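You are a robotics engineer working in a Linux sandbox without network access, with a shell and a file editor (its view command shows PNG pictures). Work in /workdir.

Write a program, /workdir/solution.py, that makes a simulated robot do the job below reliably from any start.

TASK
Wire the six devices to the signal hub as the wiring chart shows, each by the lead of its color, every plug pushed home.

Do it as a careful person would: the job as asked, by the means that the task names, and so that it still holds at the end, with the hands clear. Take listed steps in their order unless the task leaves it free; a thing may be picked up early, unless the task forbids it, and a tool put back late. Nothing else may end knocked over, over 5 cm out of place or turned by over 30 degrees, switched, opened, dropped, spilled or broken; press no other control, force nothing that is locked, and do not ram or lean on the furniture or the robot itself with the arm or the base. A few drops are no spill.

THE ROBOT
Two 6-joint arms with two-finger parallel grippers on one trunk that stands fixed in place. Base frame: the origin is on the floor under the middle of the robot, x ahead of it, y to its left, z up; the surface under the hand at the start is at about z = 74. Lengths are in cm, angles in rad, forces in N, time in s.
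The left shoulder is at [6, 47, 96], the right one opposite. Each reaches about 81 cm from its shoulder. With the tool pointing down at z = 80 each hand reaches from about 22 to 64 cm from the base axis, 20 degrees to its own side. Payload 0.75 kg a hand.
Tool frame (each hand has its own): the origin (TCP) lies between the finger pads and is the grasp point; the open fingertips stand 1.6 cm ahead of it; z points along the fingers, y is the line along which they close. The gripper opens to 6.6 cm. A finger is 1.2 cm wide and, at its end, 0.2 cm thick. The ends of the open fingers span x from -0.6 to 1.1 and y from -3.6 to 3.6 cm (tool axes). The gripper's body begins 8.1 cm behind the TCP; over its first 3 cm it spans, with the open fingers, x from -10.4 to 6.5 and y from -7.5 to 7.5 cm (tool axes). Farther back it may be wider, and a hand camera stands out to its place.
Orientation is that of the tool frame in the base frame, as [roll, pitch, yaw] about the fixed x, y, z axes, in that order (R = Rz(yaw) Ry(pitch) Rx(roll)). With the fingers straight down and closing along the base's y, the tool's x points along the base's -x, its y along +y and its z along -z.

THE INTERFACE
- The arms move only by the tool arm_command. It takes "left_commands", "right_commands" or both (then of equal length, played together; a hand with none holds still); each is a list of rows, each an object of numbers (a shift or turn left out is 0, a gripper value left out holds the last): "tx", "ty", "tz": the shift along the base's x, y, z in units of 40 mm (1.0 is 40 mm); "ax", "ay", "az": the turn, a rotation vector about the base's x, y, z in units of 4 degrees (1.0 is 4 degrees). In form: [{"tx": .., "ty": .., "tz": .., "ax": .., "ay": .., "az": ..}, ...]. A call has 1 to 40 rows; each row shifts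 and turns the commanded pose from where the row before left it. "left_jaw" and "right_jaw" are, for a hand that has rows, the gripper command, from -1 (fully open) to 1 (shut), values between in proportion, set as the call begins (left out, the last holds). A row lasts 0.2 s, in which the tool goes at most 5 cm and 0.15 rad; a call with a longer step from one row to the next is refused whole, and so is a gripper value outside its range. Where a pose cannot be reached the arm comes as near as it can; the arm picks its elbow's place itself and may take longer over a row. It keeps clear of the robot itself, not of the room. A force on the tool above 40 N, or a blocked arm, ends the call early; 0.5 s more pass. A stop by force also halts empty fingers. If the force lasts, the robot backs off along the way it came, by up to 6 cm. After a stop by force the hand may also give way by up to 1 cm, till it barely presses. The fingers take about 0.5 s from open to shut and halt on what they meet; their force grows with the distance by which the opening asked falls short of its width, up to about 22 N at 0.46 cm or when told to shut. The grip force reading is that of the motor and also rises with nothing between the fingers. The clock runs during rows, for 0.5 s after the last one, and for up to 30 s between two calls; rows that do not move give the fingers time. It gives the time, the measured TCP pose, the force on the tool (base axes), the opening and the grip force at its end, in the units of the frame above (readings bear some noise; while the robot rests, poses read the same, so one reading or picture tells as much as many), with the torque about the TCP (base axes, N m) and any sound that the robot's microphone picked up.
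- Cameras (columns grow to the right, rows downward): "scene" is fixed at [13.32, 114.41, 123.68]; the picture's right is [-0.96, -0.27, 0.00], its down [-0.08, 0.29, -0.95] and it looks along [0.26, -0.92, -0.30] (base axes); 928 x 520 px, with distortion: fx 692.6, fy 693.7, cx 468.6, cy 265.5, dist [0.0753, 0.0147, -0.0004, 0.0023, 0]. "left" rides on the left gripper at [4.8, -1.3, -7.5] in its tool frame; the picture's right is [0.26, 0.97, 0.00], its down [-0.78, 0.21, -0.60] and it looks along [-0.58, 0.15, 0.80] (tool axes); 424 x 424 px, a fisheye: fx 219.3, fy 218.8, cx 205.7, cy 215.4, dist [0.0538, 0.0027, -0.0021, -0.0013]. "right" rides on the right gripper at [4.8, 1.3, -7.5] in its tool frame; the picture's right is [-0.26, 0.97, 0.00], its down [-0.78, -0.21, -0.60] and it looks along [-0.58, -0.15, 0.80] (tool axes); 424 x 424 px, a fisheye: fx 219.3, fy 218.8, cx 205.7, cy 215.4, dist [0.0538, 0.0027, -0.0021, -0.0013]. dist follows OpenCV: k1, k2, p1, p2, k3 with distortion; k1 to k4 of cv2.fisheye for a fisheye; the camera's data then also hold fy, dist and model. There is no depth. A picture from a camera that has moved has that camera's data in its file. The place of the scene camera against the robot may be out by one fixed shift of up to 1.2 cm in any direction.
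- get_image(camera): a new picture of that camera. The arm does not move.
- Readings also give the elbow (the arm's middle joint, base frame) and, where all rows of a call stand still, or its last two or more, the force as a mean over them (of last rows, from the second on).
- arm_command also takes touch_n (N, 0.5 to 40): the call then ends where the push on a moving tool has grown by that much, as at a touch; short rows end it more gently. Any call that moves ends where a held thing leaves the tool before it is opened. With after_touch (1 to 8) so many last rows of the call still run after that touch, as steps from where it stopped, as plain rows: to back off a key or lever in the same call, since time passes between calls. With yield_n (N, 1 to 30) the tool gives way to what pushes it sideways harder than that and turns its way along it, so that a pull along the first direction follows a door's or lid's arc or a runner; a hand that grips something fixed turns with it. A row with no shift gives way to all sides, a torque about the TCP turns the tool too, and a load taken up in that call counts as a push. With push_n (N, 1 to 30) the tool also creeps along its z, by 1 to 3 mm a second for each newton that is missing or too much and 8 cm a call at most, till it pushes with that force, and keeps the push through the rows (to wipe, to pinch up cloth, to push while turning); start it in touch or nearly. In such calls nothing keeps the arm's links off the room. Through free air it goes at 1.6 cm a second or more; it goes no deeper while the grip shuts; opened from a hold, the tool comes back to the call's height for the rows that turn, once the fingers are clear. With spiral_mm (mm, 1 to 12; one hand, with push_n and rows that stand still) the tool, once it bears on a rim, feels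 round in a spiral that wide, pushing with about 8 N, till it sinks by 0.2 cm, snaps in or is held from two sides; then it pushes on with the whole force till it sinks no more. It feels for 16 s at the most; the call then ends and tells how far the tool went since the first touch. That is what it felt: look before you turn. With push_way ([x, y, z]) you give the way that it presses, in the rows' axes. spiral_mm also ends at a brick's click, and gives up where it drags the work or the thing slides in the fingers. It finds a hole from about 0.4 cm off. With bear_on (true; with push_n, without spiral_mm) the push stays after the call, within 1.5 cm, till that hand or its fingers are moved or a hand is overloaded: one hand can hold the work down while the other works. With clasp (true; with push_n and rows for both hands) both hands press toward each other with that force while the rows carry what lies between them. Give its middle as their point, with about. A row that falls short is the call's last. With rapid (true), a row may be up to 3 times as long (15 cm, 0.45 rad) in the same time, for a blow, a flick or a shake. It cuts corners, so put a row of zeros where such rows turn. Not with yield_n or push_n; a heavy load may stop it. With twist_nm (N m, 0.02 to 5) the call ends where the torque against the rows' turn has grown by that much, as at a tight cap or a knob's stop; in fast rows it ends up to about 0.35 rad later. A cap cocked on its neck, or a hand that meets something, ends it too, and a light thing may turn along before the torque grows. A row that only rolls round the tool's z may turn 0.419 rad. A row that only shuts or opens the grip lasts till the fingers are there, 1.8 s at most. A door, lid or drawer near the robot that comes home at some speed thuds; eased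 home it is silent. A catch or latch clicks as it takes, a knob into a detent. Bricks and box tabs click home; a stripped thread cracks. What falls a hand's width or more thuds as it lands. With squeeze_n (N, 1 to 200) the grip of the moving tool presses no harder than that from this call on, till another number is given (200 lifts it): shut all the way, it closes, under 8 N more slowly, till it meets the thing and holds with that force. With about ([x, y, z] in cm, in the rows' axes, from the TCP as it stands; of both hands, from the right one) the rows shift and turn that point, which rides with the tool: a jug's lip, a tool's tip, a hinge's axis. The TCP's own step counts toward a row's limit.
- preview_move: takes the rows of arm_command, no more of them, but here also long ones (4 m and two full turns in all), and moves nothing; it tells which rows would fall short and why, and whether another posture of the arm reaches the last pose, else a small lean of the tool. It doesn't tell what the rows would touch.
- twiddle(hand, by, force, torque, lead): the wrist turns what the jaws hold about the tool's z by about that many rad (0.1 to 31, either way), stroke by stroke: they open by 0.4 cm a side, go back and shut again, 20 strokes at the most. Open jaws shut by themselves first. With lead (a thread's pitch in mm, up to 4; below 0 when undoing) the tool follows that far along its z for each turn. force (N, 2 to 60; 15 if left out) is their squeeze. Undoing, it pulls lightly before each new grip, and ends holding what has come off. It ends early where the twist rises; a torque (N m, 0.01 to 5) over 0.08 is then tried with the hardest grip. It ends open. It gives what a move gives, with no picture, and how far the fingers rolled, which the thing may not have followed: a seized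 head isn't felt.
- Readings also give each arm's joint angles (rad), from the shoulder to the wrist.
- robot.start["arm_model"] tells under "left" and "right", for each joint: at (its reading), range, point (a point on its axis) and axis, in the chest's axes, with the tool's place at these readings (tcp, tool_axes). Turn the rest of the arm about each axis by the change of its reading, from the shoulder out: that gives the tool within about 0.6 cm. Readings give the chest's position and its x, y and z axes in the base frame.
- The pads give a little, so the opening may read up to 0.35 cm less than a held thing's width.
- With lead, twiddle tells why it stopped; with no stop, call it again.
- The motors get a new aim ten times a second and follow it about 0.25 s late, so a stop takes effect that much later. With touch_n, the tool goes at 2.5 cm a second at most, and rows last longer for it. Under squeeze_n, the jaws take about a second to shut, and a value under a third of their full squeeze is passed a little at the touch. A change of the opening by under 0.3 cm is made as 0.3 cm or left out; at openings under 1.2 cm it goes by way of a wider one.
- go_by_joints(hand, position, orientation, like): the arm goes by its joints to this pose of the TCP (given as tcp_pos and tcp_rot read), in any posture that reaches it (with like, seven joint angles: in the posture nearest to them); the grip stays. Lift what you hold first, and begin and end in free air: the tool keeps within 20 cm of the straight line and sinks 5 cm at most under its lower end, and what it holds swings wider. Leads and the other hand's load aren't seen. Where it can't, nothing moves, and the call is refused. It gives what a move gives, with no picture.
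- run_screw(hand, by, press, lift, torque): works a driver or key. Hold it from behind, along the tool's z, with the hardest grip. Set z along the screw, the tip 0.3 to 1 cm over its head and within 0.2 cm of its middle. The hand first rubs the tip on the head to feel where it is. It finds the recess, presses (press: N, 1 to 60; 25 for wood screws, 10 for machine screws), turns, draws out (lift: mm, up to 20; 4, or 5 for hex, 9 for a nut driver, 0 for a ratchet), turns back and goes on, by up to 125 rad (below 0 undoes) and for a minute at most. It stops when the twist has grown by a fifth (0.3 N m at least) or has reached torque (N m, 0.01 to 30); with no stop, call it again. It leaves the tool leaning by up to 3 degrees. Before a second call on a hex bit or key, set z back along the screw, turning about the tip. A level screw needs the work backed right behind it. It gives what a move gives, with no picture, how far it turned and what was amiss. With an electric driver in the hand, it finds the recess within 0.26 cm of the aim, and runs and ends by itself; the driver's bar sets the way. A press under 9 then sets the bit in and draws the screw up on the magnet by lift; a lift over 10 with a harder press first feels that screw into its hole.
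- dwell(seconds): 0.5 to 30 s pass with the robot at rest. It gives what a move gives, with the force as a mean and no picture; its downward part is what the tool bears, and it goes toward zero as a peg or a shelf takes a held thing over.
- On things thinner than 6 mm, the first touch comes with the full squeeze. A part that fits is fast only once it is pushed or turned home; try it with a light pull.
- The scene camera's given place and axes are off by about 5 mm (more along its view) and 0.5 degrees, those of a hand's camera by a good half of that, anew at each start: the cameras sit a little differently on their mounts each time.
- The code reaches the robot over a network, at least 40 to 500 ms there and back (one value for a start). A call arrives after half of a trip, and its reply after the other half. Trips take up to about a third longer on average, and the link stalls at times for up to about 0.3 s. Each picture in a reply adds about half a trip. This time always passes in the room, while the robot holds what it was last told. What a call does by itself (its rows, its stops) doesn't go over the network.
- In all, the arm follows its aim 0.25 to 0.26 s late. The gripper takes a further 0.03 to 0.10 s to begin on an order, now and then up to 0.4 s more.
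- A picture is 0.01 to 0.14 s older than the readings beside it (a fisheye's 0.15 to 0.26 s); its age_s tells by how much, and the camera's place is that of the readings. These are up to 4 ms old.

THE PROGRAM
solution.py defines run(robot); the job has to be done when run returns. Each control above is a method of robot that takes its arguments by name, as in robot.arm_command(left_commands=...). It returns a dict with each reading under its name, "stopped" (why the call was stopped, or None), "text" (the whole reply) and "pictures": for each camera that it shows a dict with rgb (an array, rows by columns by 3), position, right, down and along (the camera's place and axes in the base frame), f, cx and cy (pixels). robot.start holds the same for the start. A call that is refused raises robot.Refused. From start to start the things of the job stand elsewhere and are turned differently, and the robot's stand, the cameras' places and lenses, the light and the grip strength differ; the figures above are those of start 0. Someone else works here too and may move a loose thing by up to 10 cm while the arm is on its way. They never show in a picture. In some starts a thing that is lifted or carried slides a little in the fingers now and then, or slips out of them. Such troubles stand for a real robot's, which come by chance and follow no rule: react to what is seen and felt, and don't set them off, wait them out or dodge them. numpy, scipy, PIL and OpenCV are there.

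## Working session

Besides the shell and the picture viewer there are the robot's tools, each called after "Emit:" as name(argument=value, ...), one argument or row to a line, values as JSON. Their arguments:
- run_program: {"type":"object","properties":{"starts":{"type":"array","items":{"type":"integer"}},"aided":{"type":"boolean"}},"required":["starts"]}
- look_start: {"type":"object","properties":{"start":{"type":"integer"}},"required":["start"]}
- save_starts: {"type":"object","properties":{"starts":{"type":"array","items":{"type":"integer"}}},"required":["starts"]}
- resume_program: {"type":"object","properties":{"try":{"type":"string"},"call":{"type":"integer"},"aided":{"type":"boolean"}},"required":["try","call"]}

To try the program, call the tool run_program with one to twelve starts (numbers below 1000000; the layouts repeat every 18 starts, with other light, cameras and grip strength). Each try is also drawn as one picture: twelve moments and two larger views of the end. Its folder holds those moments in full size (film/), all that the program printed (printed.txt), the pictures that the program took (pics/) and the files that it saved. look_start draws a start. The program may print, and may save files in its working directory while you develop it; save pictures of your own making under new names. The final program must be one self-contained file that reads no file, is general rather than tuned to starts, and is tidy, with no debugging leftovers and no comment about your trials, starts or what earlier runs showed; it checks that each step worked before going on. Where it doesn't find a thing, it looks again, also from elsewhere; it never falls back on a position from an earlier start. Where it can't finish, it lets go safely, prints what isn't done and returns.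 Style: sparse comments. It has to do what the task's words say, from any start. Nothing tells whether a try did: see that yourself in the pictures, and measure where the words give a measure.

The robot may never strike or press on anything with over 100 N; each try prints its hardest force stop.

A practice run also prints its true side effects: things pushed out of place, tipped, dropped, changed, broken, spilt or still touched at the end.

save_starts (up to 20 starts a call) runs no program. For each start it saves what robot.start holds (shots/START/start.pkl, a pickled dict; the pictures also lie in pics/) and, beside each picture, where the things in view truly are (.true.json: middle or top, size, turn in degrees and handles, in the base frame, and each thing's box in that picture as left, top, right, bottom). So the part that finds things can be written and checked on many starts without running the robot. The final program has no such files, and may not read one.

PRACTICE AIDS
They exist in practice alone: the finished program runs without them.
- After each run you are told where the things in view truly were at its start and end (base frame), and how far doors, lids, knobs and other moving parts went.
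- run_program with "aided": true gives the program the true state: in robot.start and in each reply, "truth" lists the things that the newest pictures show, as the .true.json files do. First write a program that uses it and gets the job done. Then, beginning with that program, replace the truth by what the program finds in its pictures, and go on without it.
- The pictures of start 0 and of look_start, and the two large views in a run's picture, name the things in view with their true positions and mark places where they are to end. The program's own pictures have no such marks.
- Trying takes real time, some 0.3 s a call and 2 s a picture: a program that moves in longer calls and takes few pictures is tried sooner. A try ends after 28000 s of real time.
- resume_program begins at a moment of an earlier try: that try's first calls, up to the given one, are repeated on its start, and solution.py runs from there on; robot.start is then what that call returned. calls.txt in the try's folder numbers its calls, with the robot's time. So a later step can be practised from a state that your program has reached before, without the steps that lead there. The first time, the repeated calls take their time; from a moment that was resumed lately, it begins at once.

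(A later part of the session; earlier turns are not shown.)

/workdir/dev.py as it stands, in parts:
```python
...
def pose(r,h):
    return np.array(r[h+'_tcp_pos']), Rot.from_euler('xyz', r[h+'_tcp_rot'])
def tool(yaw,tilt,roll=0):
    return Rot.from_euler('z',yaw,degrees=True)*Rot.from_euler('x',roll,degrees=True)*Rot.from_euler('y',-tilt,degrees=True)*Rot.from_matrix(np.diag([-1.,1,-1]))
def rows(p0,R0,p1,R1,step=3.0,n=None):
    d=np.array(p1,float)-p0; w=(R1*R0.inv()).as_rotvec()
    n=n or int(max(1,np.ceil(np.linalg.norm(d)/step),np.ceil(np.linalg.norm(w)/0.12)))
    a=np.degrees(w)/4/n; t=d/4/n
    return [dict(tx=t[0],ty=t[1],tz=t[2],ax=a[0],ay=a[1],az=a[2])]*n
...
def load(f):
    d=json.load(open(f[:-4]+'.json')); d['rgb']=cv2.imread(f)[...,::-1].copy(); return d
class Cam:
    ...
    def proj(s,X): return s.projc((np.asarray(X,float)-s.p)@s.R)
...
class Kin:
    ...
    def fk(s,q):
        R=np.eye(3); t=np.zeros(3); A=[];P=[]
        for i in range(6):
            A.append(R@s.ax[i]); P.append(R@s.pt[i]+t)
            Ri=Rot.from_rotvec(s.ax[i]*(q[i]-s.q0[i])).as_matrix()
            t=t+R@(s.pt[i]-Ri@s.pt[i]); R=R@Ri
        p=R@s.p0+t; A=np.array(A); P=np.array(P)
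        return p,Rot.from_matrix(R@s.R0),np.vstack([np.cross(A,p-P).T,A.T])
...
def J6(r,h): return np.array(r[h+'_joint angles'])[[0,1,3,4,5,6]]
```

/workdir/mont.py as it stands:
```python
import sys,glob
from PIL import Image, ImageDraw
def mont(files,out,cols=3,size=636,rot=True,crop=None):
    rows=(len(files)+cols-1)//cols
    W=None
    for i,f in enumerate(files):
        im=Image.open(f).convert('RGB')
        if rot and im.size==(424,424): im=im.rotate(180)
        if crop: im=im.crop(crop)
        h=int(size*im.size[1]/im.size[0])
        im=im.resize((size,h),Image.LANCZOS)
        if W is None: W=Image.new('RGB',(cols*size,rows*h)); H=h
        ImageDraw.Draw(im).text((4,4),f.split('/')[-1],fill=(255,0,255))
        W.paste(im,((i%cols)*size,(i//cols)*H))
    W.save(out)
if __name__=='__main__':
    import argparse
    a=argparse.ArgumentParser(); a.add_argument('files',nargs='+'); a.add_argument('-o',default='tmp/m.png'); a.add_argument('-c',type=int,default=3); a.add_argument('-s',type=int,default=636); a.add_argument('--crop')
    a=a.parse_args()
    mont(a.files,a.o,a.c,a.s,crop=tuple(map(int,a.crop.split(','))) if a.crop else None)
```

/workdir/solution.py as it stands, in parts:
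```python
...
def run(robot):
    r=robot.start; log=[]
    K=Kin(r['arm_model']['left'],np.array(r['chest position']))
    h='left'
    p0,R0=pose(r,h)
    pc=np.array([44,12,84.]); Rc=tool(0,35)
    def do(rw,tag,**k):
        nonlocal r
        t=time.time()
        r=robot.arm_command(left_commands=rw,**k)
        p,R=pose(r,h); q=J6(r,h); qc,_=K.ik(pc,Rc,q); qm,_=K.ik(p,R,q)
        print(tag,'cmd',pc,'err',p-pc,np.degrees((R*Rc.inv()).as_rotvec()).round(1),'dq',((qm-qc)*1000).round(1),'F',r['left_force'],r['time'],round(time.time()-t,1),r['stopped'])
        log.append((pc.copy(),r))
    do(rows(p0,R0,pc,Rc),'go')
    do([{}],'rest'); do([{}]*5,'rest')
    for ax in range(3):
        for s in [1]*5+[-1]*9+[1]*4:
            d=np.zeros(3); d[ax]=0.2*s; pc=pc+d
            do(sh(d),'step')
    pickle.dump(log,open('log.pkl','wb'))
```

```bash
cd /workdir; cat > t1.py <<'E'
from dev import *
def top(c,z=74,x0=15,x1=70,y0=-45,y1=45,k=10):
    X,Y=np.meshgrid(np.arange(x1,x0,-1/k),np.arange(y1,y0,-1/k),indexing='ij')
    P=np.stack([X,Y,np.full_like(X,z)],-1)
    uv=c.proj(P).astype(np.float32)
    im=cv2.remap(c.rgb,uv[...,0],uv[...,1],cv2.INTER_CUBIC)
    for x in range(20,70,10): cv2.line(im,(0,(x1-x)*k),(im.shape[1],(x1-x)*k),(255,0,255),1); cv2.putText(im,str(x),(2,(x1-x)*k),0,0.5,(255,0,255))
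    for y in range(-40,50,10): cv2.line(im,((y1-y)*k,0),((y1-y)*k,im.shape[0]),(255,0,255),1); cv2.putText(im,str(y),((y1-y)*k,12),0,0.5,(255,0,255))
    return im
if __name__=='__main__':
    ims=[top(Cam(load(f'shots/{s}/pics/000_scene.png'))) for s in (5,9,10,12,15,4)]
    cv2.imwrite('tmp/m.png',np.vstack([np.hstack(ims[i:i+2]) for i in (0,2,4)])[...,::-1])
    log=pickle.load(open('runs/004_start0/log.pkl','rb')); st=pickle.load(open('shots/0/start.pkl','rb'))
    K=Kin(st['arm_model']['left'],np.array([0,0,96.]))
    for pc,r in log[::12]:
        p,R,_=K.fk(J6(r,'left')); pm,Rm=pose(r,'left'); print(p-pm,np.degrees((R*Rm.inv()).as_rotvec()))
    for s in range(6):
        st=pickle.load(open(f'shots/{s}/start.pkl','rb')); print(st['arm_model']['left']['point'][:2],st['arm_model']['right']['point'][1],st['chest position'],st['pictures']['left']['f'],st['pictures']['left']['cx'],st['pictures']['right']['f'],st['pictures']['left']['dist'])
        for h in ('left','right'):
            p,R=pose(st,h); c=Cam(st['pictures'][h]); print('   ',h,R.inv().apply(c.p-p),R.inv().apply(c.R[:,2]))
E
python3 t1.py
```

```text
[-0.02  -0.058  0.003] [-0.025 -0.017 -0.005]
[-0.041  0.009 -0.025] [0.03  0.037 0.014]
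[-0.043 -0.046  0.039] [-0.089 -0.032 -0.057]
[ 0.007  0.033 -0.018] [0.014 0.046 0.082]
[-0.021 -0.028 -0.026] [-0.003 -0.029 -0.015]
[[6.0, 47.0, -4.8], [6.0, 47.0, 0.0]] [6.0, -47.0, 0.0] [0.02, -0.01, 96.02] 219.3 205.7 219.3 [ 0.054  0.003 -0.002 -0.001]
    left [ 4.745 -1.242 -7.619] [-0.579  0.152  0.801]
    right [ 4.964  1.272 -7.442] [-0.578 -0.154  0.802]
[[6.0, 47.0, -4.8], [6.0, 47.0, 0.0]] [6.0, -47.0, 0.0] [-0.0, 0.01, 95.99] 219.3 205.7 219.3 [ 0.054  0.003 -0.002 -0.001]
    left [ 4.668 -1.187 -7.357] [-0.575  0.154  0.803]
    right [ 4.824  1.132 -7.376] [-0.575 -0.154  0.803]
[[6.0, 47.0, -4.81], [6.0, 47.0, 0.0]] [6.0, -47.0, 0.0] [-0.02, -0.02, 95.99] 219.3 205.7 219.3 [ 0.054  0.003 -0.002 -0.001]
    left [ 4.768 -1.318 -7.581] [-0.577  0.153  0.802]
    right [ 4.882  1.344 -7.45 ] [-0.577 -0.153  0.803]
[[6.0, 47.0, -4.81], [6.0, 47.0, 0.0]] [6.0, -47.0, 0.0] [-0.01, -0.0, 96.01] 219.3 205.7 219.3 [ 0.054  0.003 -0.002 -0.001]
    left [ 4.819 -1.367 -7.632] [-0.576  0.154  0.803]
    right [ 4.719  1.416 -7.431] [-0.577 -0.151  0.803]
[[6.0, 47.0, -4.8], [6.0, 47.0, 0.0]] [6.0, -47.0, 0.0] [-0.01, -0.01, 96.0] 219.3 205.7 219.3 [ 0.054  0.003 -0.002 -0.001]
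    left [ 4.806 -1.345 -7.629] [-0.577  0.155  0.802]
    right [ 4.764  1.426 -7.451] [-0.577 -0.151  0.802]
[[6.0, 47.0, -4.81], [6.0, 47.0, 0.0]] [6.0, -47.0, 0.0] [0.0, -0.01, 96.0] 219.3 205.7 219.3 [ 0.054  0.003 -0.002 -0.001]
    left [ 4.92  -1.268 -7.658] [-0.577  0.151  0.803]
    right [ 4.66   1.3   -7.451] [-0.576 -0.155  0.802]
```

View /workdir/tmp/m.png

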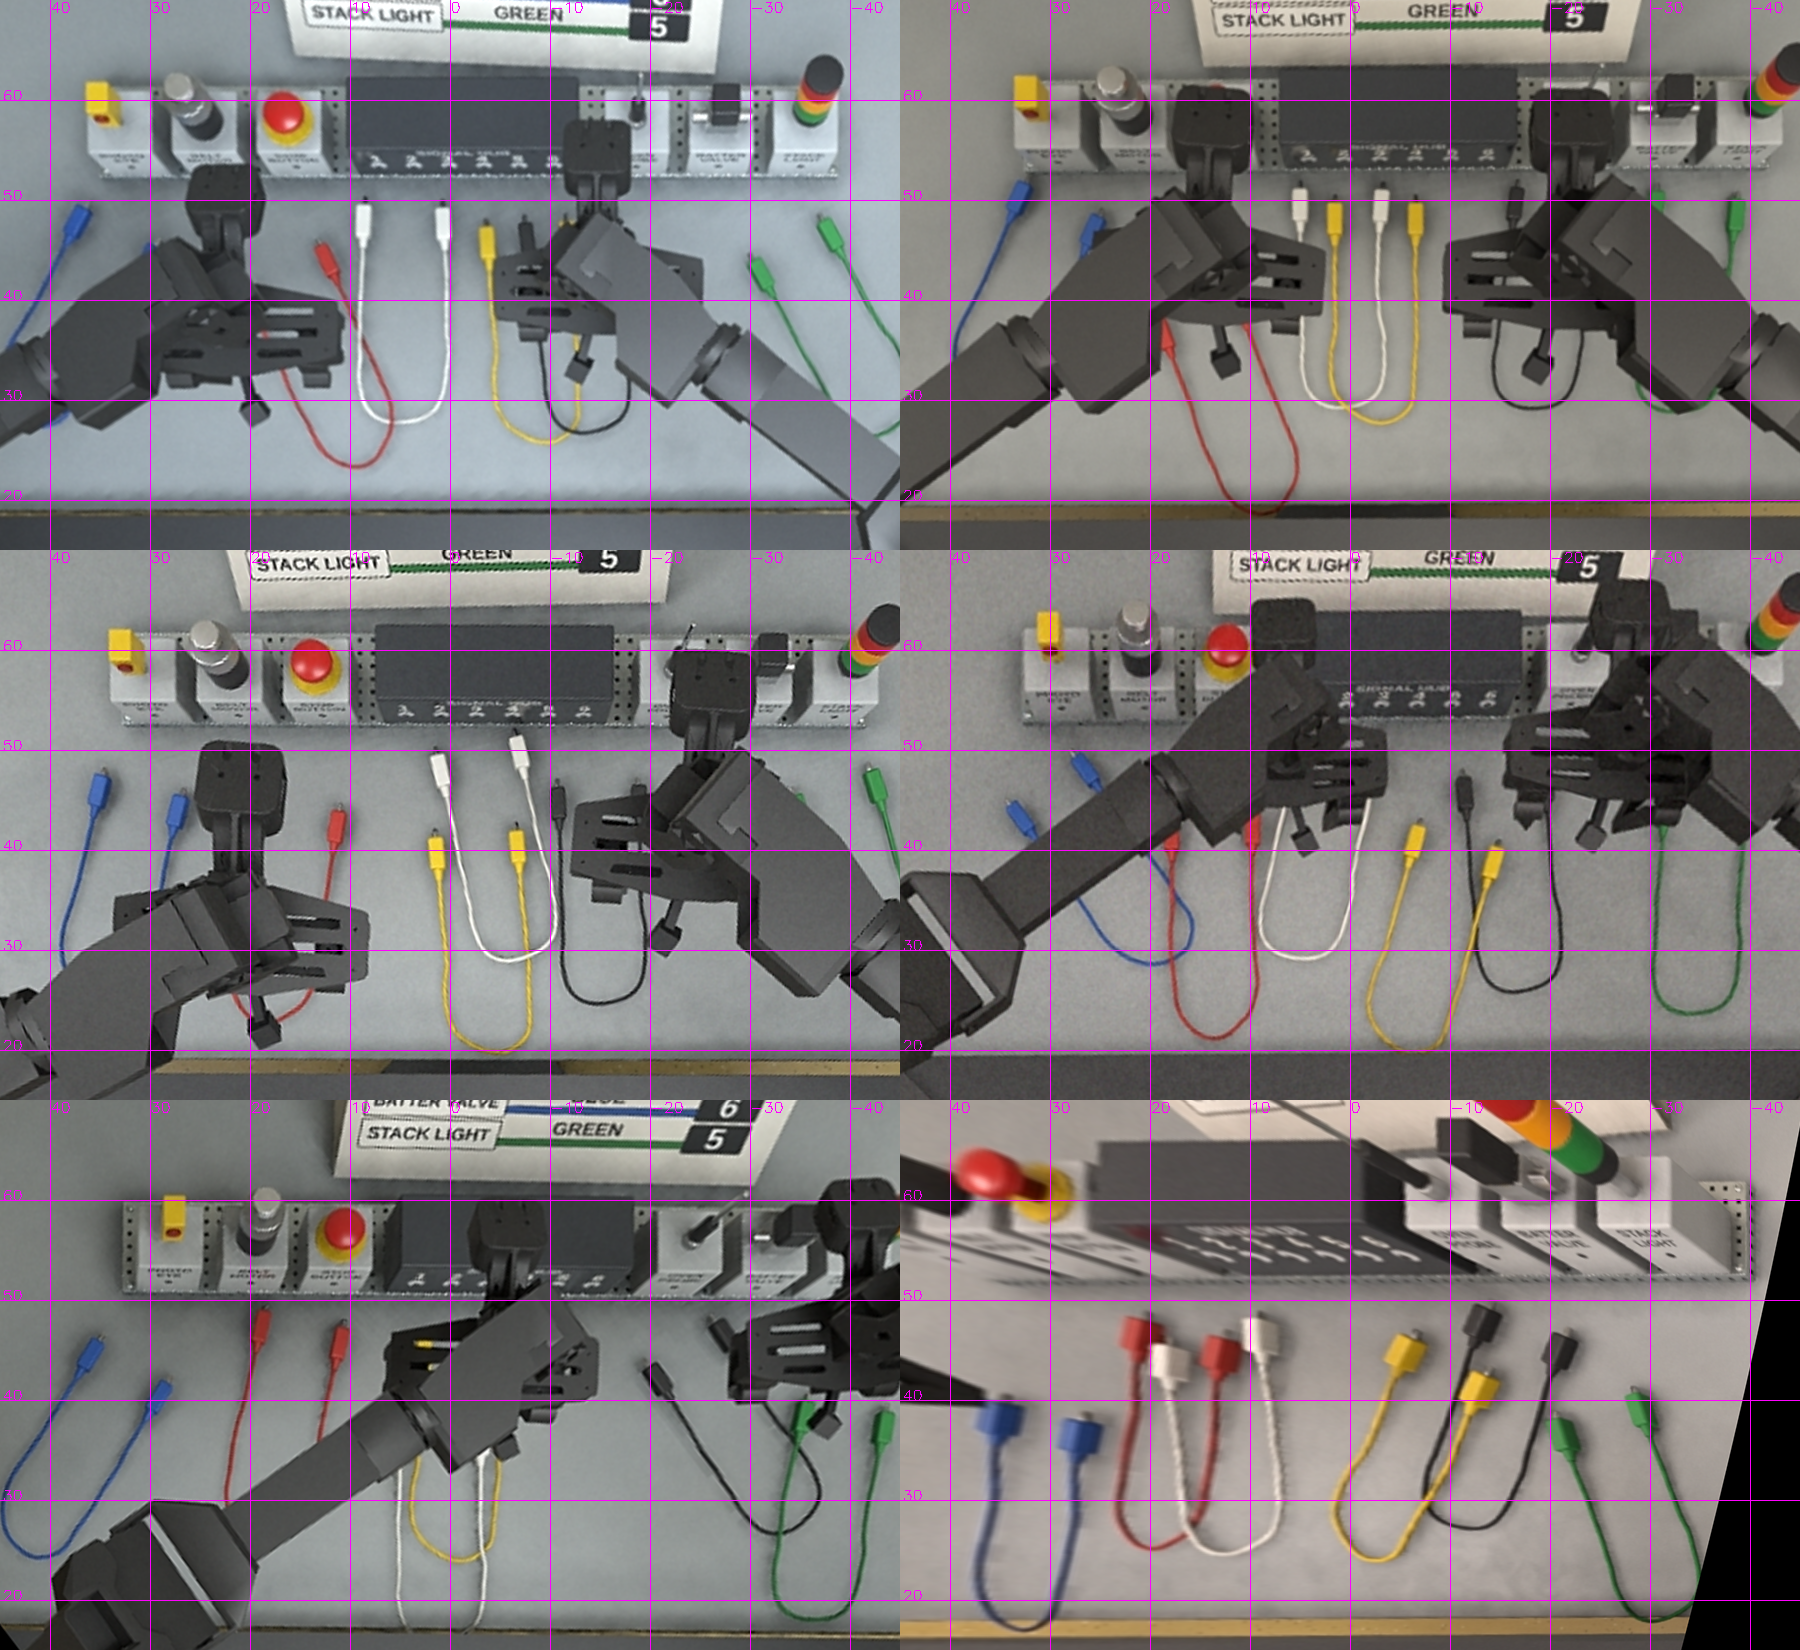

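```bash
cd /workdir; cat > solution.py <<'E'
import sys; sys.path.insert(0,'/workdir')
from dev import *
def run(robot):
    r=robot.start; log=[('start',{k:v for k,v in r.items() if k!='pictures'})]
    cmd={h:pose(r,h) for h in ('left','right')}
    def go(x,y,z,tilt,yaw=0,scene=False):
        T={'left':(np.array([x,y,z],float),tool(yaw,tilt)),'right':(np.array([x,-y-3,z],float),tool(-yaw,tilt))}
        n=max(len(rows(*cmd[h],*T[h])) for h in T)
        r=robot.arm_command(left_commands=rows(*cmd['left'],*T['left'],n=n)+[{}],right_commands=rows(*cmd['right'],*T['right'],n=n)+[{}])
        cmd.update(T)
        for h in ('left','right')+(('scene',) if scene else ()):
            r=robot.get_image(camera=h); log.append((h,dict(r,cmd=dict(cmd))))
    go(38,12,96,15)
    go(40,12,88,35)
    go(40,28,88,35)
    go(46,28,80,35,scene=True)
    go(46,19,80,35)
    go(46,9,80,35)
    pickle.dump(log,open('log.pkl','wb'))
E
```

```text
(no output)
```

Emit:
run_program(
  starts=[0,2,4,5,9,15],
)

```text
start 0: the program ran to its end; ended at 20 s after 19 calls; force stops 0; side effects: none; picture: runs/005_start0/film.png
truly, at the start (base frame, cm): yellow lead middle [27.2, -10.6, 74.4]; yellow plug middle [38.4, -4.9, 74.7], turned -86.0 degrees; yellow plug middle [39.9, -13.1, 74.7], turned -81.0 degrees; black lead middle [31.7, -27.6, 74.3]; black plug middle [41.6, -19.6, 74.7], turned -70.0 degrees; black plug middle [44.4, -27.1, 74.7], turned -70.0 degrees; red lead middle [33.2, 19.4, 74.3]; red plug middle [45.7, 17.6, 74.7], turned -117.0 degrees; red plug middle [42.1, 10.4, 74.7], turned -117.0 degrees; white lead middle [33.8, -3.9, 74.3]; white plug middle [46.4, -1.5, 74.7], turned -97.0 degrees; white plug middle [45.0, -9.4, 74.7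], turned -92.0 degrees; blue lead middle [35.6, 33.9, 74.3]; blue plug middle [48.3, 34.1, 74.7], turned -108.0 degrees; blue plug middle [45.8, 26.4, 74.7], turned -108.0 degrees; green lead middle [34.6, -37.2, 74.3]
truly, at the end (base frame, cm): yellow lead middle [27.2, -10.6, 74.4]; yellow plug middle [38.4, -4.9, 74.7], turned -86.0 degrees; yellow plug middle [39.9, -13.1, 74.7], turned -81.0 degrees; black lead middle [31.7, -27.6, 74.3]; black plug middle [41.6, -19.6, 74.7], turned -70.0 degrees; black plug middle [44.4, -27.1, 74.7], turned -70.0 degrees; red lead middle [33.2, 19.4, 74.3]; red plug middle [45.7, 17.6, 74.7], turned -117.0 degrees; red plug middle [42.1, 10.4, 74.7], turned -117.0 degrees; white lead middle [33.8, -3.9, 74.3]; white plug middle [46.4, -1.5, 74.7], turned -97.0 degrees; white plug middle [45.0, -9.4, 74.7], turned -92.0 degrees; blue lead middle [35.6, 33.9, 74.3]; blue plug middle [48.3, 34.1, 74.7], turned -108.0 degrees; blue plug middle [45.8, 26.4, 74.7], turned -108.0 degrees; green lead middle [34.6, -37.2, 74.3]

start 2: the program ran to its end; ended at 15 s after 19 calls; force stops 0; side effects: none; picture: runs/005_start2/film.png
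truly, at the start (base frame, cm): yellow lead middle [30.8, -8.9, 74.3]; yellow plug middle [42.9, -4.9, 74.7], turned -90.0 degrees; yellow plug middle [42.9, -12.9, 74.7], turned -90.0 degrees; black lead middle [25.9, -21.9, 74.3]; black plug middle [38.4, -19.8, 74.7], turned -100.0 degrees; black plug middle [37.2, -27.6, 74.7], turned -103.0 degrees; red lead middle [32.9, 10.0, 74.3]; red plug middle [47.0, 10.2, 74.7], turned -109.0 degrees; red plug middle [41.2, 1.7, 74.7], turned -103.0 degrees; white lead middle [31.5, 2.4, 74.4]; white plug middle [43.5, 6.3, 74.7], turned -90.0 degrees; white plug middle [43.6, -1.7, 74.7], turned -90.0 degrees; blue lead middle [28.6, 33.3, 74.3]; blue plug middle [41.3, 33.2, 74.7], turned -109.0 degrees; blue plug middle [38.8, 25.6, 74.7], turned -109.0 degrees; green lead middle [30.9, -24.8, 74.4]
truly, at the end (base frame, cm): yellow lead middle [30.8, -8.9, 74.3]; yellow plug middle [42.9, -4.9, 74.7], turned -90.0 degrees; yellow plug middle [42.9, -12.9, 74.7], turned -90.0 degrees; black lead middle [25.9, -21.9, 74.3]; black plug middle [38.4, -19.8, 74.7], turned -100.0 degrees; black plug middle [37.2, -27.6, 74.7], turned -103.0 degrees; red lead middle [32.9, 10.0, 74.3]; red plug middle [47.0, 10.2, 74.7], turned -109.0 degrees; red plug middle [41.2, 1.7, 74.7], turned -103.0 degrees; white lead middle [31.5, 2.4, 74.4]; white plug middle [43.5, 6.3, 74.7], turned -90.0 degrees; white plug middle [43.6, -1.7, 74.7], turned -90.0 degrees; blue lead middle [28.6, 33.3, 74.3]; blue plug middle [41.3, 33.2, 74.7], turned -109.0 degrees; blue plug middle [38.8, 25.6, 74.7], turned -109.0 degrees; green lead middle [30.9, -24.8, 74.4]

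start 4: the program ran to its end; ended at 11 s after 19 calls; force stops 0; side effects: none; picture: runs/005_start4/film.png
truly, at the start (base frame, cm): yellow lead middle [32.5, -5.2, 74.4]; yellow plug middle [45.0, -7.3, 74.7], turned -118.0 degrees; yellow plug middle [41.3, -14.4, 74.7], turned -116.0 degrees; black lead middle [35.3, -13.8, 74.3]; black plug middle [47.8, -14.7, 74.7], turned -115.0 degrees; black plug middle [45.0, -22.3, 74.7], turned -112.0 degrees; red lead middle [34.1, 17.4, 74.3]; red plug middle [46.8, 18.5, 74.7], turned -103.0 degrees; red plug middle [44.9, 10.8, 74.7], turned -103.0 degrees; white lead middle [33.4, 10.7, 74.4]; white plug middle [44.1, 15.8, 74.7], turned -92.0 degrees; white plug middle [46.6, 6.8, 74.7], turned -88.0 degrees; blue lead middle [26.2, 31.3, 74.3]; blue plug middle [38.8, 32.5, 74.7], turned -103.0 degrees; blue plug middle [37.0, 24.7, 74.7], turned -103.0 degrees; green lead middle [26.5, -29.9, 74.3]
truly, at the end (base frame, cm): yellow lead middle [32.5, -5.2, 74.4]; yellow plug middle [45.0, -7.3, 74.7], turned -118.0 degrees; yellow plug middle [41.3, -14.4, 74.7], turned -116.0 degrees; black lead middle [35.3, -13.8, 74.3]; black plug middle [47.8, -14.7, 74.7], turned -115.0 degrees; black plug middle [45.0, -22.3, 74.7], turned -112.0 degrees; red lead middle [34.1, 17.4, 74.3]; red plug middle [46.8, 18.5, 74.7], turned -103.0 degrees; red plug middle [44.9, 10.8, 74.7], turned -103.0 degrees; white lead middle [33.4, 10.7, 74.4]; white plug middle [44.1, 15.8, 74.7], turned -92.0 degrees; white plug middle [46.6, 6.8, 74.7], turned -88.0 degrees; blue lead middle [26.2, 31.3, 74.3]; blue plug middle [37.0, 24.7, 74.7], turned -103.0 degrees; green lead middle [26.5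, -29.9, 74.3]; green plug middle [36.8, -22.5, 74.7], turned -73.0 degrees

start 5: the program ran to its end; ended at 16 s after 19 calls; force stops 0; side effects: none; picture: runs/005_start5/film.png
truly, at the start (base frame, cm): yellow lead middle [33.8, -10.5, 74.3]; yellow plug middle [45.5, -5.7, 74.7], turned -86.0 degrees; yellow plug middle [46.1, -13.7, 74.7], turned -86.0 degrees; black lead middle [34.5, -15.2, 74.4]; black plug middle [45.9, -9.7, 74.7], turned -83.0 degrees; black plug middle [46.9, -17.6, 74.7], turned -83.0 degrees; red lead middle [31.2, 9.4, 74.4]; red plug middle [40.4, 18.7, 74.7], turned -61.0 degrees; red plug middle [43.8, 10.2, 74.7], turned -66.0 degrees; white lead middle [35.5, 2.8, 74.4]; white plug middle [47.7, 6.6, 74.7], turned -93.0 degrees; white plug middle [47.4, -1.4, 74.7], turned -87.0 degrees; blue lead middle [35.2, 37.4, 74.3]; blue plug middle [47.7, 35.1, 74.7], turned -119.0 degrees; blue plug middle [43.9, 28.1, 74.7], turned -119.0 degrees; green lead middle [33.9, -42.5, 74.3]
truly, at the end (base frame, cm): yellow lead middle [33.8, -10.5, 74.3]; yellow plug middle [45.5, -5.7, 74.7], turned -86.0 degrees; yellow plug middle [46.1, -13.7, 74.7], turned -86.0 degrees; black lead middle [34.5, -15.2, 74.4]; black plug middle [45.9, -9.7, 74.7], turned -83.0 degrees; black plug middle [46.9, -17.6, 74.7], turned -83.0 degrees; red lead middle [31.2, 9.4, 74.4]; red plug middle [40.4, 18.7, 74.7], turned -61.0 degrees; red plug middle [43.8, 10.2, 74.7], turned -66.0 degrees; white lead middle [35.5, 2.8, 74.4]; white plug middle [47.7, 6.6, 74.7], turned -93.0 degrees; white plug middle [47.4, -1.4, 74.7], turned -87.0 degrees; blue lead middle [35.2, 37.4, 74.3]; blue plug middle [47.7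, 35.1, 74.7], turned -119.0 degrees; blue plug middle [43.9, 28.1, 74.7], turned -119.0 degrees; green lead middle [33.9, -42.5, 74.3]

start 9: the program ran to its end; ended at 18 s after 19 calls; force stops 0; side effects: none; picture: runs/005_start9/film.png
truly, at the start (base frame, cm): yellow lead middle [35.2, -1.7, 74.4]; yellow plug middle [47.3, 2.2, 74.7], turned -91.0 degrees; yellow plug middle [47.2, -5.8, 74.7], turned -91.0 degrees; black lead middle [36.2, -18.2, 74.3]; black plug middle [48.7, -15.7, 74.7], turned -97.0 degrees; black plug middle [47.7, -23.7, 74.7], turned -97.0 degrees; red lead middle [26.1, 11.4, 74.3]; red plug middle [36.1, 19.2, 74.7], turned -70.0 degrees; red plug middle [38.8, 11.7, 74.7], turned -70.0 degrees; white lead middle [36.6, 1.6, 74.3]; white plug middle [48.7, 5.6, 74.7], turned -91.0 degrees; white plug middle [48.5, -2.4, 74.7], turned -95.0 degrees; blue lead middle [37.0, 34.8, 74.3]; blue plug middle [49.6, 33.4, 74.7], turned -115.0 degrees; blue plug middle [46.3, 26.2, 74.7], turned -115.0 degrees; green lead middle [35.8, -32.3, 74.3]
truly, at the end (base frame, cm): yellow lead middle [35.2, -1.7, 74.4]; yellow plug middle [47.3, 2.2, 74.7], turned -91.0 degrees; yellow plug middle [47.2, -5.8, 74.7], turned -91.0 degrees; black lead middle [36.2, -18.2, 74.3]; black plug middle [48.7, -15.7, 74.7], turned -97.0 degrees; black plug middle [47.7, -23.7, 74.7], turned -97.0 degrees; red lead middle [26.1, 11.4, 74.3]; red plug middle [36.1, 19.2, 74.7], turned -70.0 degrees; red plug middle [38.8, 11.7, 74.7], turned -70.0 degrees; white lead middle [36.6, 1.6, 74.3]; white plug middle [48.7, 5.6, 74.7], turned -91.0 degrees; white plug middle [48.5, -2.4, 74.7], turned -95.0 degrees; blue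 lead middle [37.0, 34.8, 74.3]; blue plug middle [49.6, 33.4, 74.7], turned -115.0 degrees; blue plug middle [46.3, 26.2, 74.7], turned -115.0 degrees; green lead middle [35.8, -32.3, 74.3]

start 15: the program ran to its end; ended at 11 s after 19 calls; force stops 0; side effects: none; picture: runs/005_start15/film.png
truly, at the start (base frame, cm): yellow lead middle [33.9, -0.6, 74.3]; yellow plug middle [46.1, 2.9, 74.7], turned -92.0 degrees; yellow plug middle [45.8, -5.1, 74.7], turned -92.0 degrees; black lead middle [36.2, -30.6, 74.3]; black plug middle [44.0, -20.5, 74.7], turned -56.0 degrees; black plug middle [48.4, -27.1, 74.7], turned -57.0 degrees; red lead middle [36.2, 17.6, 74.3]; red plug middle [48.8, 19.1, 74.7], turned -102.0 degrees; red plug middle [47.2, 11.2, 74.7], turned -102.0 degrees; white lead middle [25.7, 1.0, 74.4]; white plug middle [37.8, 5.2, 74.7], turned -89.0 degrees; white plug middle [37.7, -2.8, 74.7], turned -89.0 degrees; blue lead middle [33.5, 38.8, 74.3]; blue plug middle [45.8, 36.0, 74.7], turned -121.0 degrees; blue plug middle [41.7, 29.1, 74.7], turned -121.0 degrees; green lead middle [28.0, -37.0, 74.4]
truly, at the end (base frame, cm): yellow lead middle [33.9, -0.6, 74.3]; yellow plug middle [46.1, 2.9, 74.7], turned -92.0 degrees; yellow plug middle [45.8, -5.1, 74.7], turned -92.0 degrees; black lead middle [36.2, -30.6, 74.3]; black plug middle [44.0, -20.5, 74.7], turned -56.0 degrees; black plug middle [48.4, -27.1, 74.7], turned -57.0 degrees; red lead middle [36.2, 17.6, 74.3]; red plug middle [48.8, 19.1, 74.7], turned -102.0 degrees; red plug middle [47.2, 11.2, 74.7], turned -102.0 degrees; white lead middle [25.7, 1.0, 74.4]; white plug middle [37.8, 5.2, 74.7], turned -89.0 degrees;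 white plug middle [37.7, -2.8, 74.7], turned -89.0 degrees; blue lead middle [33.5, 38.8, 74.3]; blue plug middle [45.8, 36.0, 74.7], turned -121.0 degrees; blue plug middle [41.7, 29.1, 74.7], turned -121.0 degrees; green lead middle [28.0, -37.0, 74.4]
```

```bash
cd /workdir; ls -l --time-style=full-iso runs/005*/solution.py runs/005*/log.pkl; ls runs/005_start0/pics/*.png
```

```text
-rw-r--r-- 1 agent agent 7931822 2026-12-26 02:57:14.608559517 +0000 runs/005_start0/log.pkl
-rw-r--r-- 1 agent agent     885 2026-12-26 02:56:47.765778194 +0000 runs/005_start0/solution.py
-rw-r--r-- 1 agent agent 7931811 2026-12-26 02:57:07.300559249 +0000 runs/005_start15/log.pkl
-rw-r--r-- 1 agent agent     885 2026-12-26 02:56:46.079712805 +0000 runs/005_start15/solution.py
-rw-r--r-- 1 agent agent 7931822 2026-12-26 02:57:36.652750070 +0000 runs/005_start2/log.pkl
-rw-r--r-- 1 agent agent     885 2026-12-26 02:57:13.339387760 +0000 runs/005_start2/solution.py
-rw-r--r-- 1 agent agent 7931820 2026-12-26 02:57:09.372559325 +0000 runs/005_start4/log.pkl
-rw-r--r-- 1 agent agent     885 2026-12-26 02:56:48.664436751 +0000 runs/005_start4/solution.py
-rw-r--r-- 1 agent agent 7931816 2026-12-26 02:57:14.700559520 +0000 runs/005_start5/log.pkl
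-rw-r--r-- 1 agent agent     885 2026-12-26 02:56:49.295549443 +0000 runs/005_start5/solution.py
-rw-r--r-- 1 agent agent 7931817 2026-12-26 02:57:41.548560501 +0000 runs/005_start9/log.pkl
-rw-r--r-- 1 agent agent     885 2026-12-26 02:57:15.736319357 +0000 runs/005_start9/solution.py
runs/005_start0/pics/000_left.png
runs/005_start0/pics/000_right.png
runs/005_start0/pics/000_scene.png
runs/005_start0/pics/002_left.png
runs/005_start0/pics/003_right.png
runs/005_start0/pics/006_left.png
runs/005_start0/pics/007_right.png
runs/005_start0/pics/009_left.png
runs/005_start0/pics/010_right.png
runs/005_start0/pics/013_left.png
runs/005_start0/pics/014_right.png
runs/005_start0/pics/015_scene.png
runs/005_start0/pics/017_left.png
runs/005_start0/pics/018_right.png
runs/005_start0/pics/021_left.png
runs/005_start0/pics/022_right.png
```

```bash
cd /workdir; python3 mont.py runs/005_start0/pics/0{02_l,03_r,06_l,07_r,09_l,10_r,13_l,14_r,17_l,18_r,21_l,22_r}*.png -c 4 -s 480; python3 mont.py runs/005_start{0,2,4,15}/pics/015_scene.png -c 2 -s 928 -o tmp/n.png
```

```text
Traceback (most recent call last):
  File "/workdir/mont.py", line 20, in <module>
    mont(a.files,a.o,a.c,a.s,crop=tuple(map(int,a.crop.split(','))) if a.crop else None)
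    ~~~~^^^^^^^^^^^^^^^^^^^^^^^^^^^^^^^^^^^^^^^^^^^^^^^^^^^^^^^^^^^^^^^^^^^^^^^^^^^^^^^^
  File "/workdir/mont.py", line 7, in mont
    im=Image.open(f).convert('RGB')
       ~~~~~~~~~~^^^
FileNotFoundError: [Errno 2] No such file or directory: 'runs/005_start2/pics/015_scene.png'
```

View /workdir/tmp/m.png

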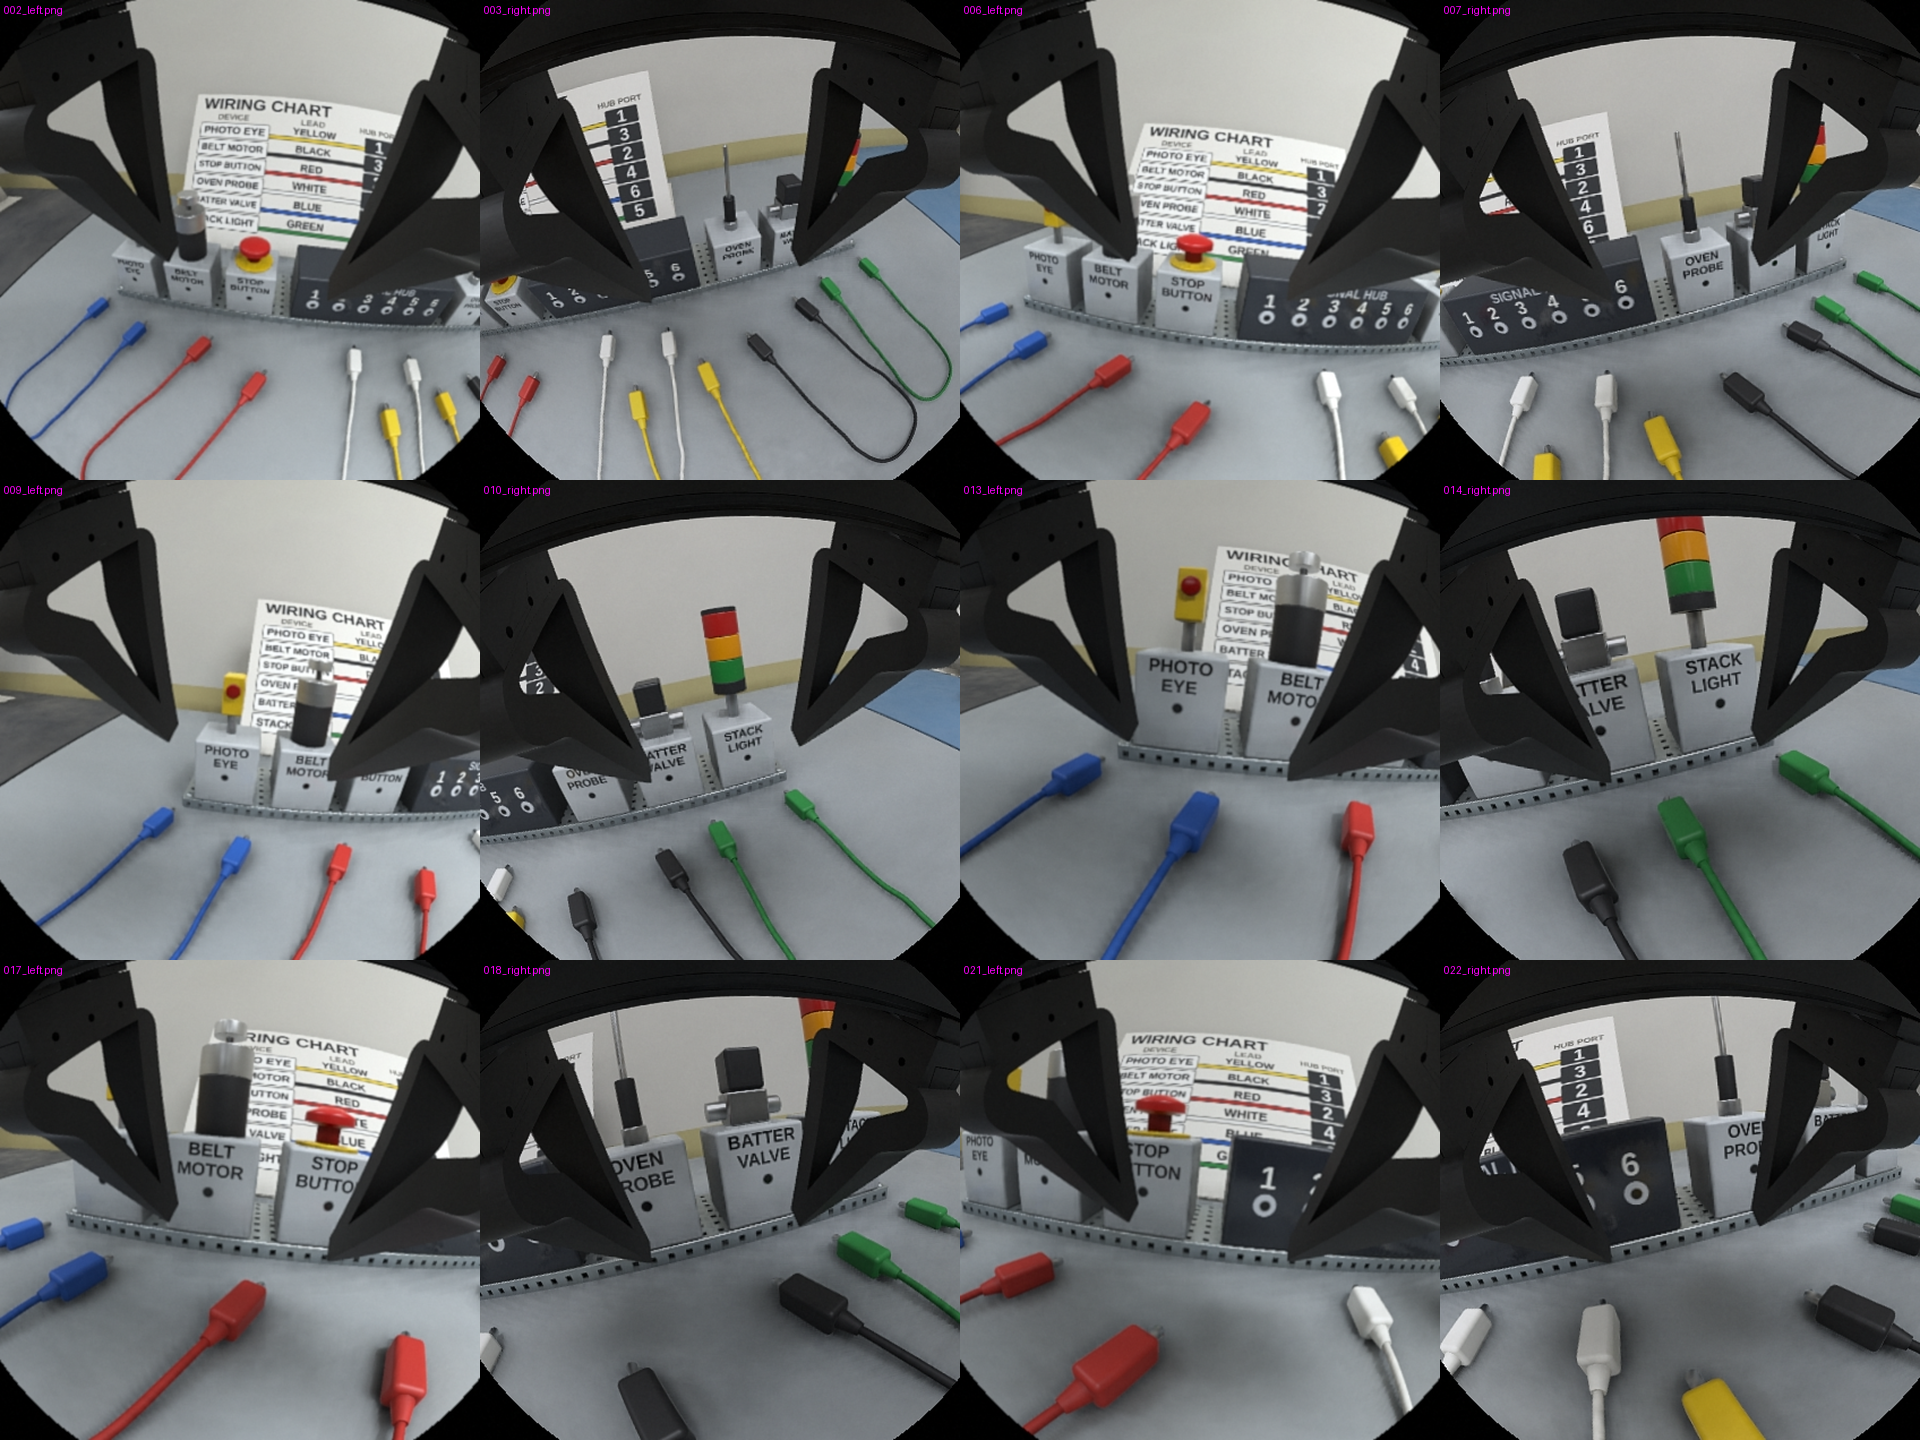

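View /workdir/tmp/n.png

```text
The path /workdir/tmp/n.png does not exist. Please provide a valid path.
```

```bash
cd /workdir; python3 - <<'E'
from dev import *
ims=[]
for s in (0,2,4,15):
    log=pickle.load(open(f'runs/005_start{s}/log.pkl','rb'))
    r=[r for h,r in log if h=='scene'][0]; c=Cam(r['pictures']['scene'])
    h='left' if c.p[1]>0 else 'right'
    u,v=c.proj(np.array(r[h+'_tcp_pos'])+[0,0,6]).astype(int)
    im=cv2.copyMakeBorder(c.rgb,200,200,200,200,0)[v+200-120:v+200+120,u+200-150:u+200+150]
    im=(255*(im/255.)**0.65).astype(np.uint8)
    ims.append(cv2.resize(im,None,fx=3,fy=3,interpolation=cv2.INTER_CUBIC))
cv2.imwrite('tmp/m.png',np.vstack([np.hstack(ims[:2]),np.hstack(ims[2:])])[...,::-1])
E
```

```text
Traceback (most recent call last):
  File "<stdin>", line 7, in <module>
KeyError: 'left_tcp_pos'
```

View /workdir/tmp/m.png

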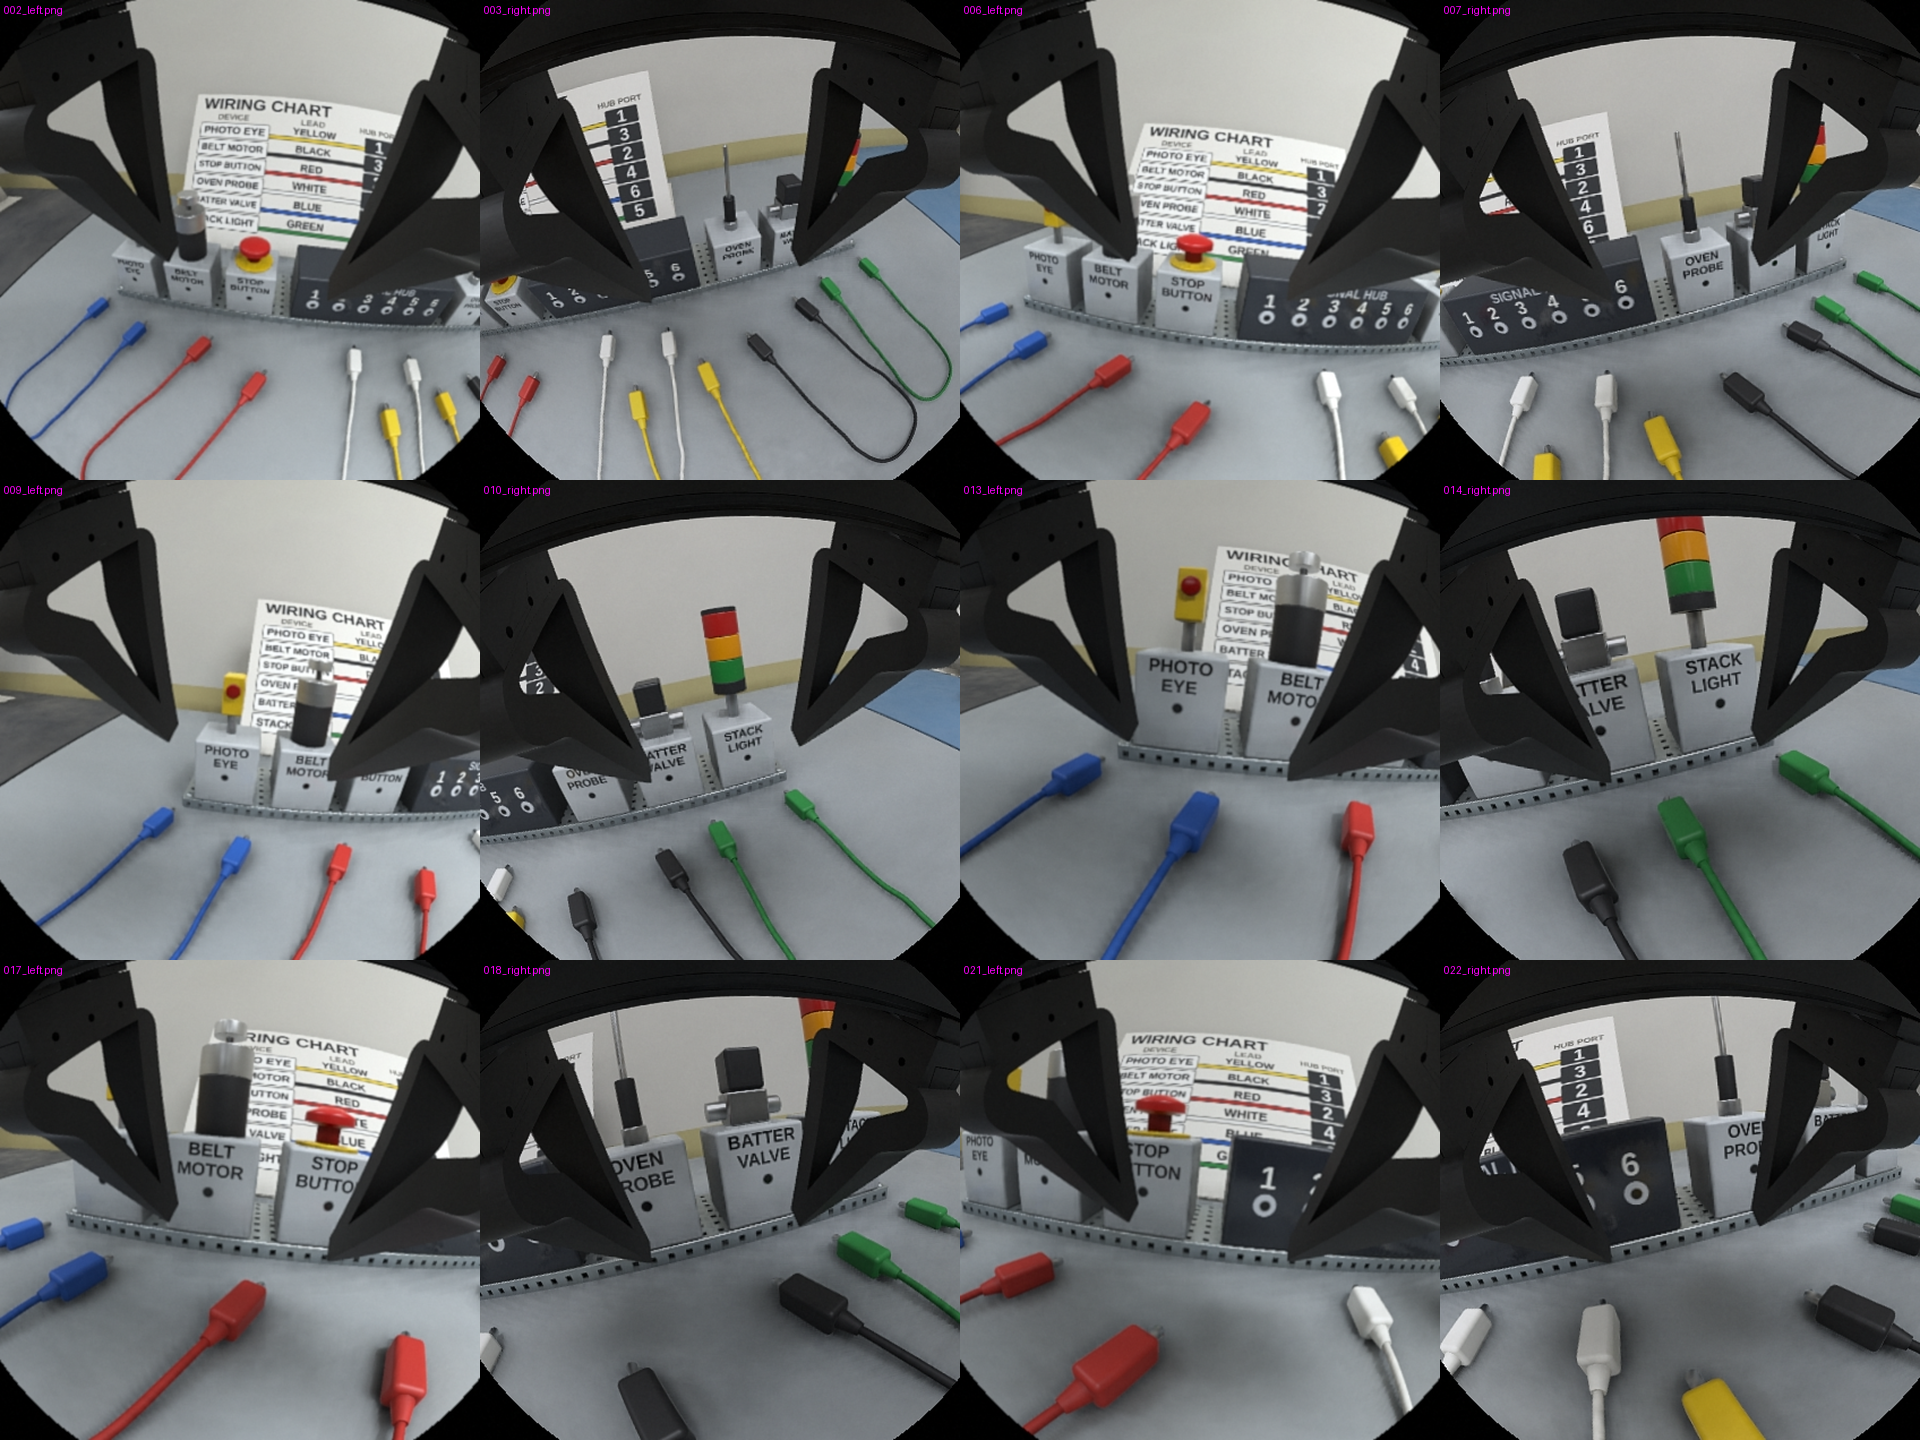

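```bash
cd /workdir; rm tmp/m.png; python3 - <<'E'
from dev import *
ims=[]
for s in (0,2,4,15):
    log=pickle.load(open(f'runs/005_start{s}/log.pkl','rb'))
    r=[r for h,r in log if h=='scene'][0]; c=Cam(r['pictures']['scene'])
    if s==0: print(r.keys())
    h='left' if c.p[1]>0 else 'right'
    u,v=c.proj(np.array(r['cmd'][h][0])+[0,0,6]).astype(int)
    im=cv2.copyMakeBorder(c.rgb,200,200,200,200,0)[v+200-120:v+200+120,u+200-150:u+200+150]
    im=(255*(im/255.)**0.65).astype(np.uint8)
    ims.append(cv2.resize(im,None,fx=2.5,fy=2.5,interpolation=cv2.INTER_CUBIC))
cv2.imwrite('tmp/m.png',np.vstack([np.hstack(ims[:2]),np.hstack(ims[2:])])[...,::-1])
E
```

```text
dict_keys(['stopped', 'text', 'taken', 'pictures', 'cmd'])
```

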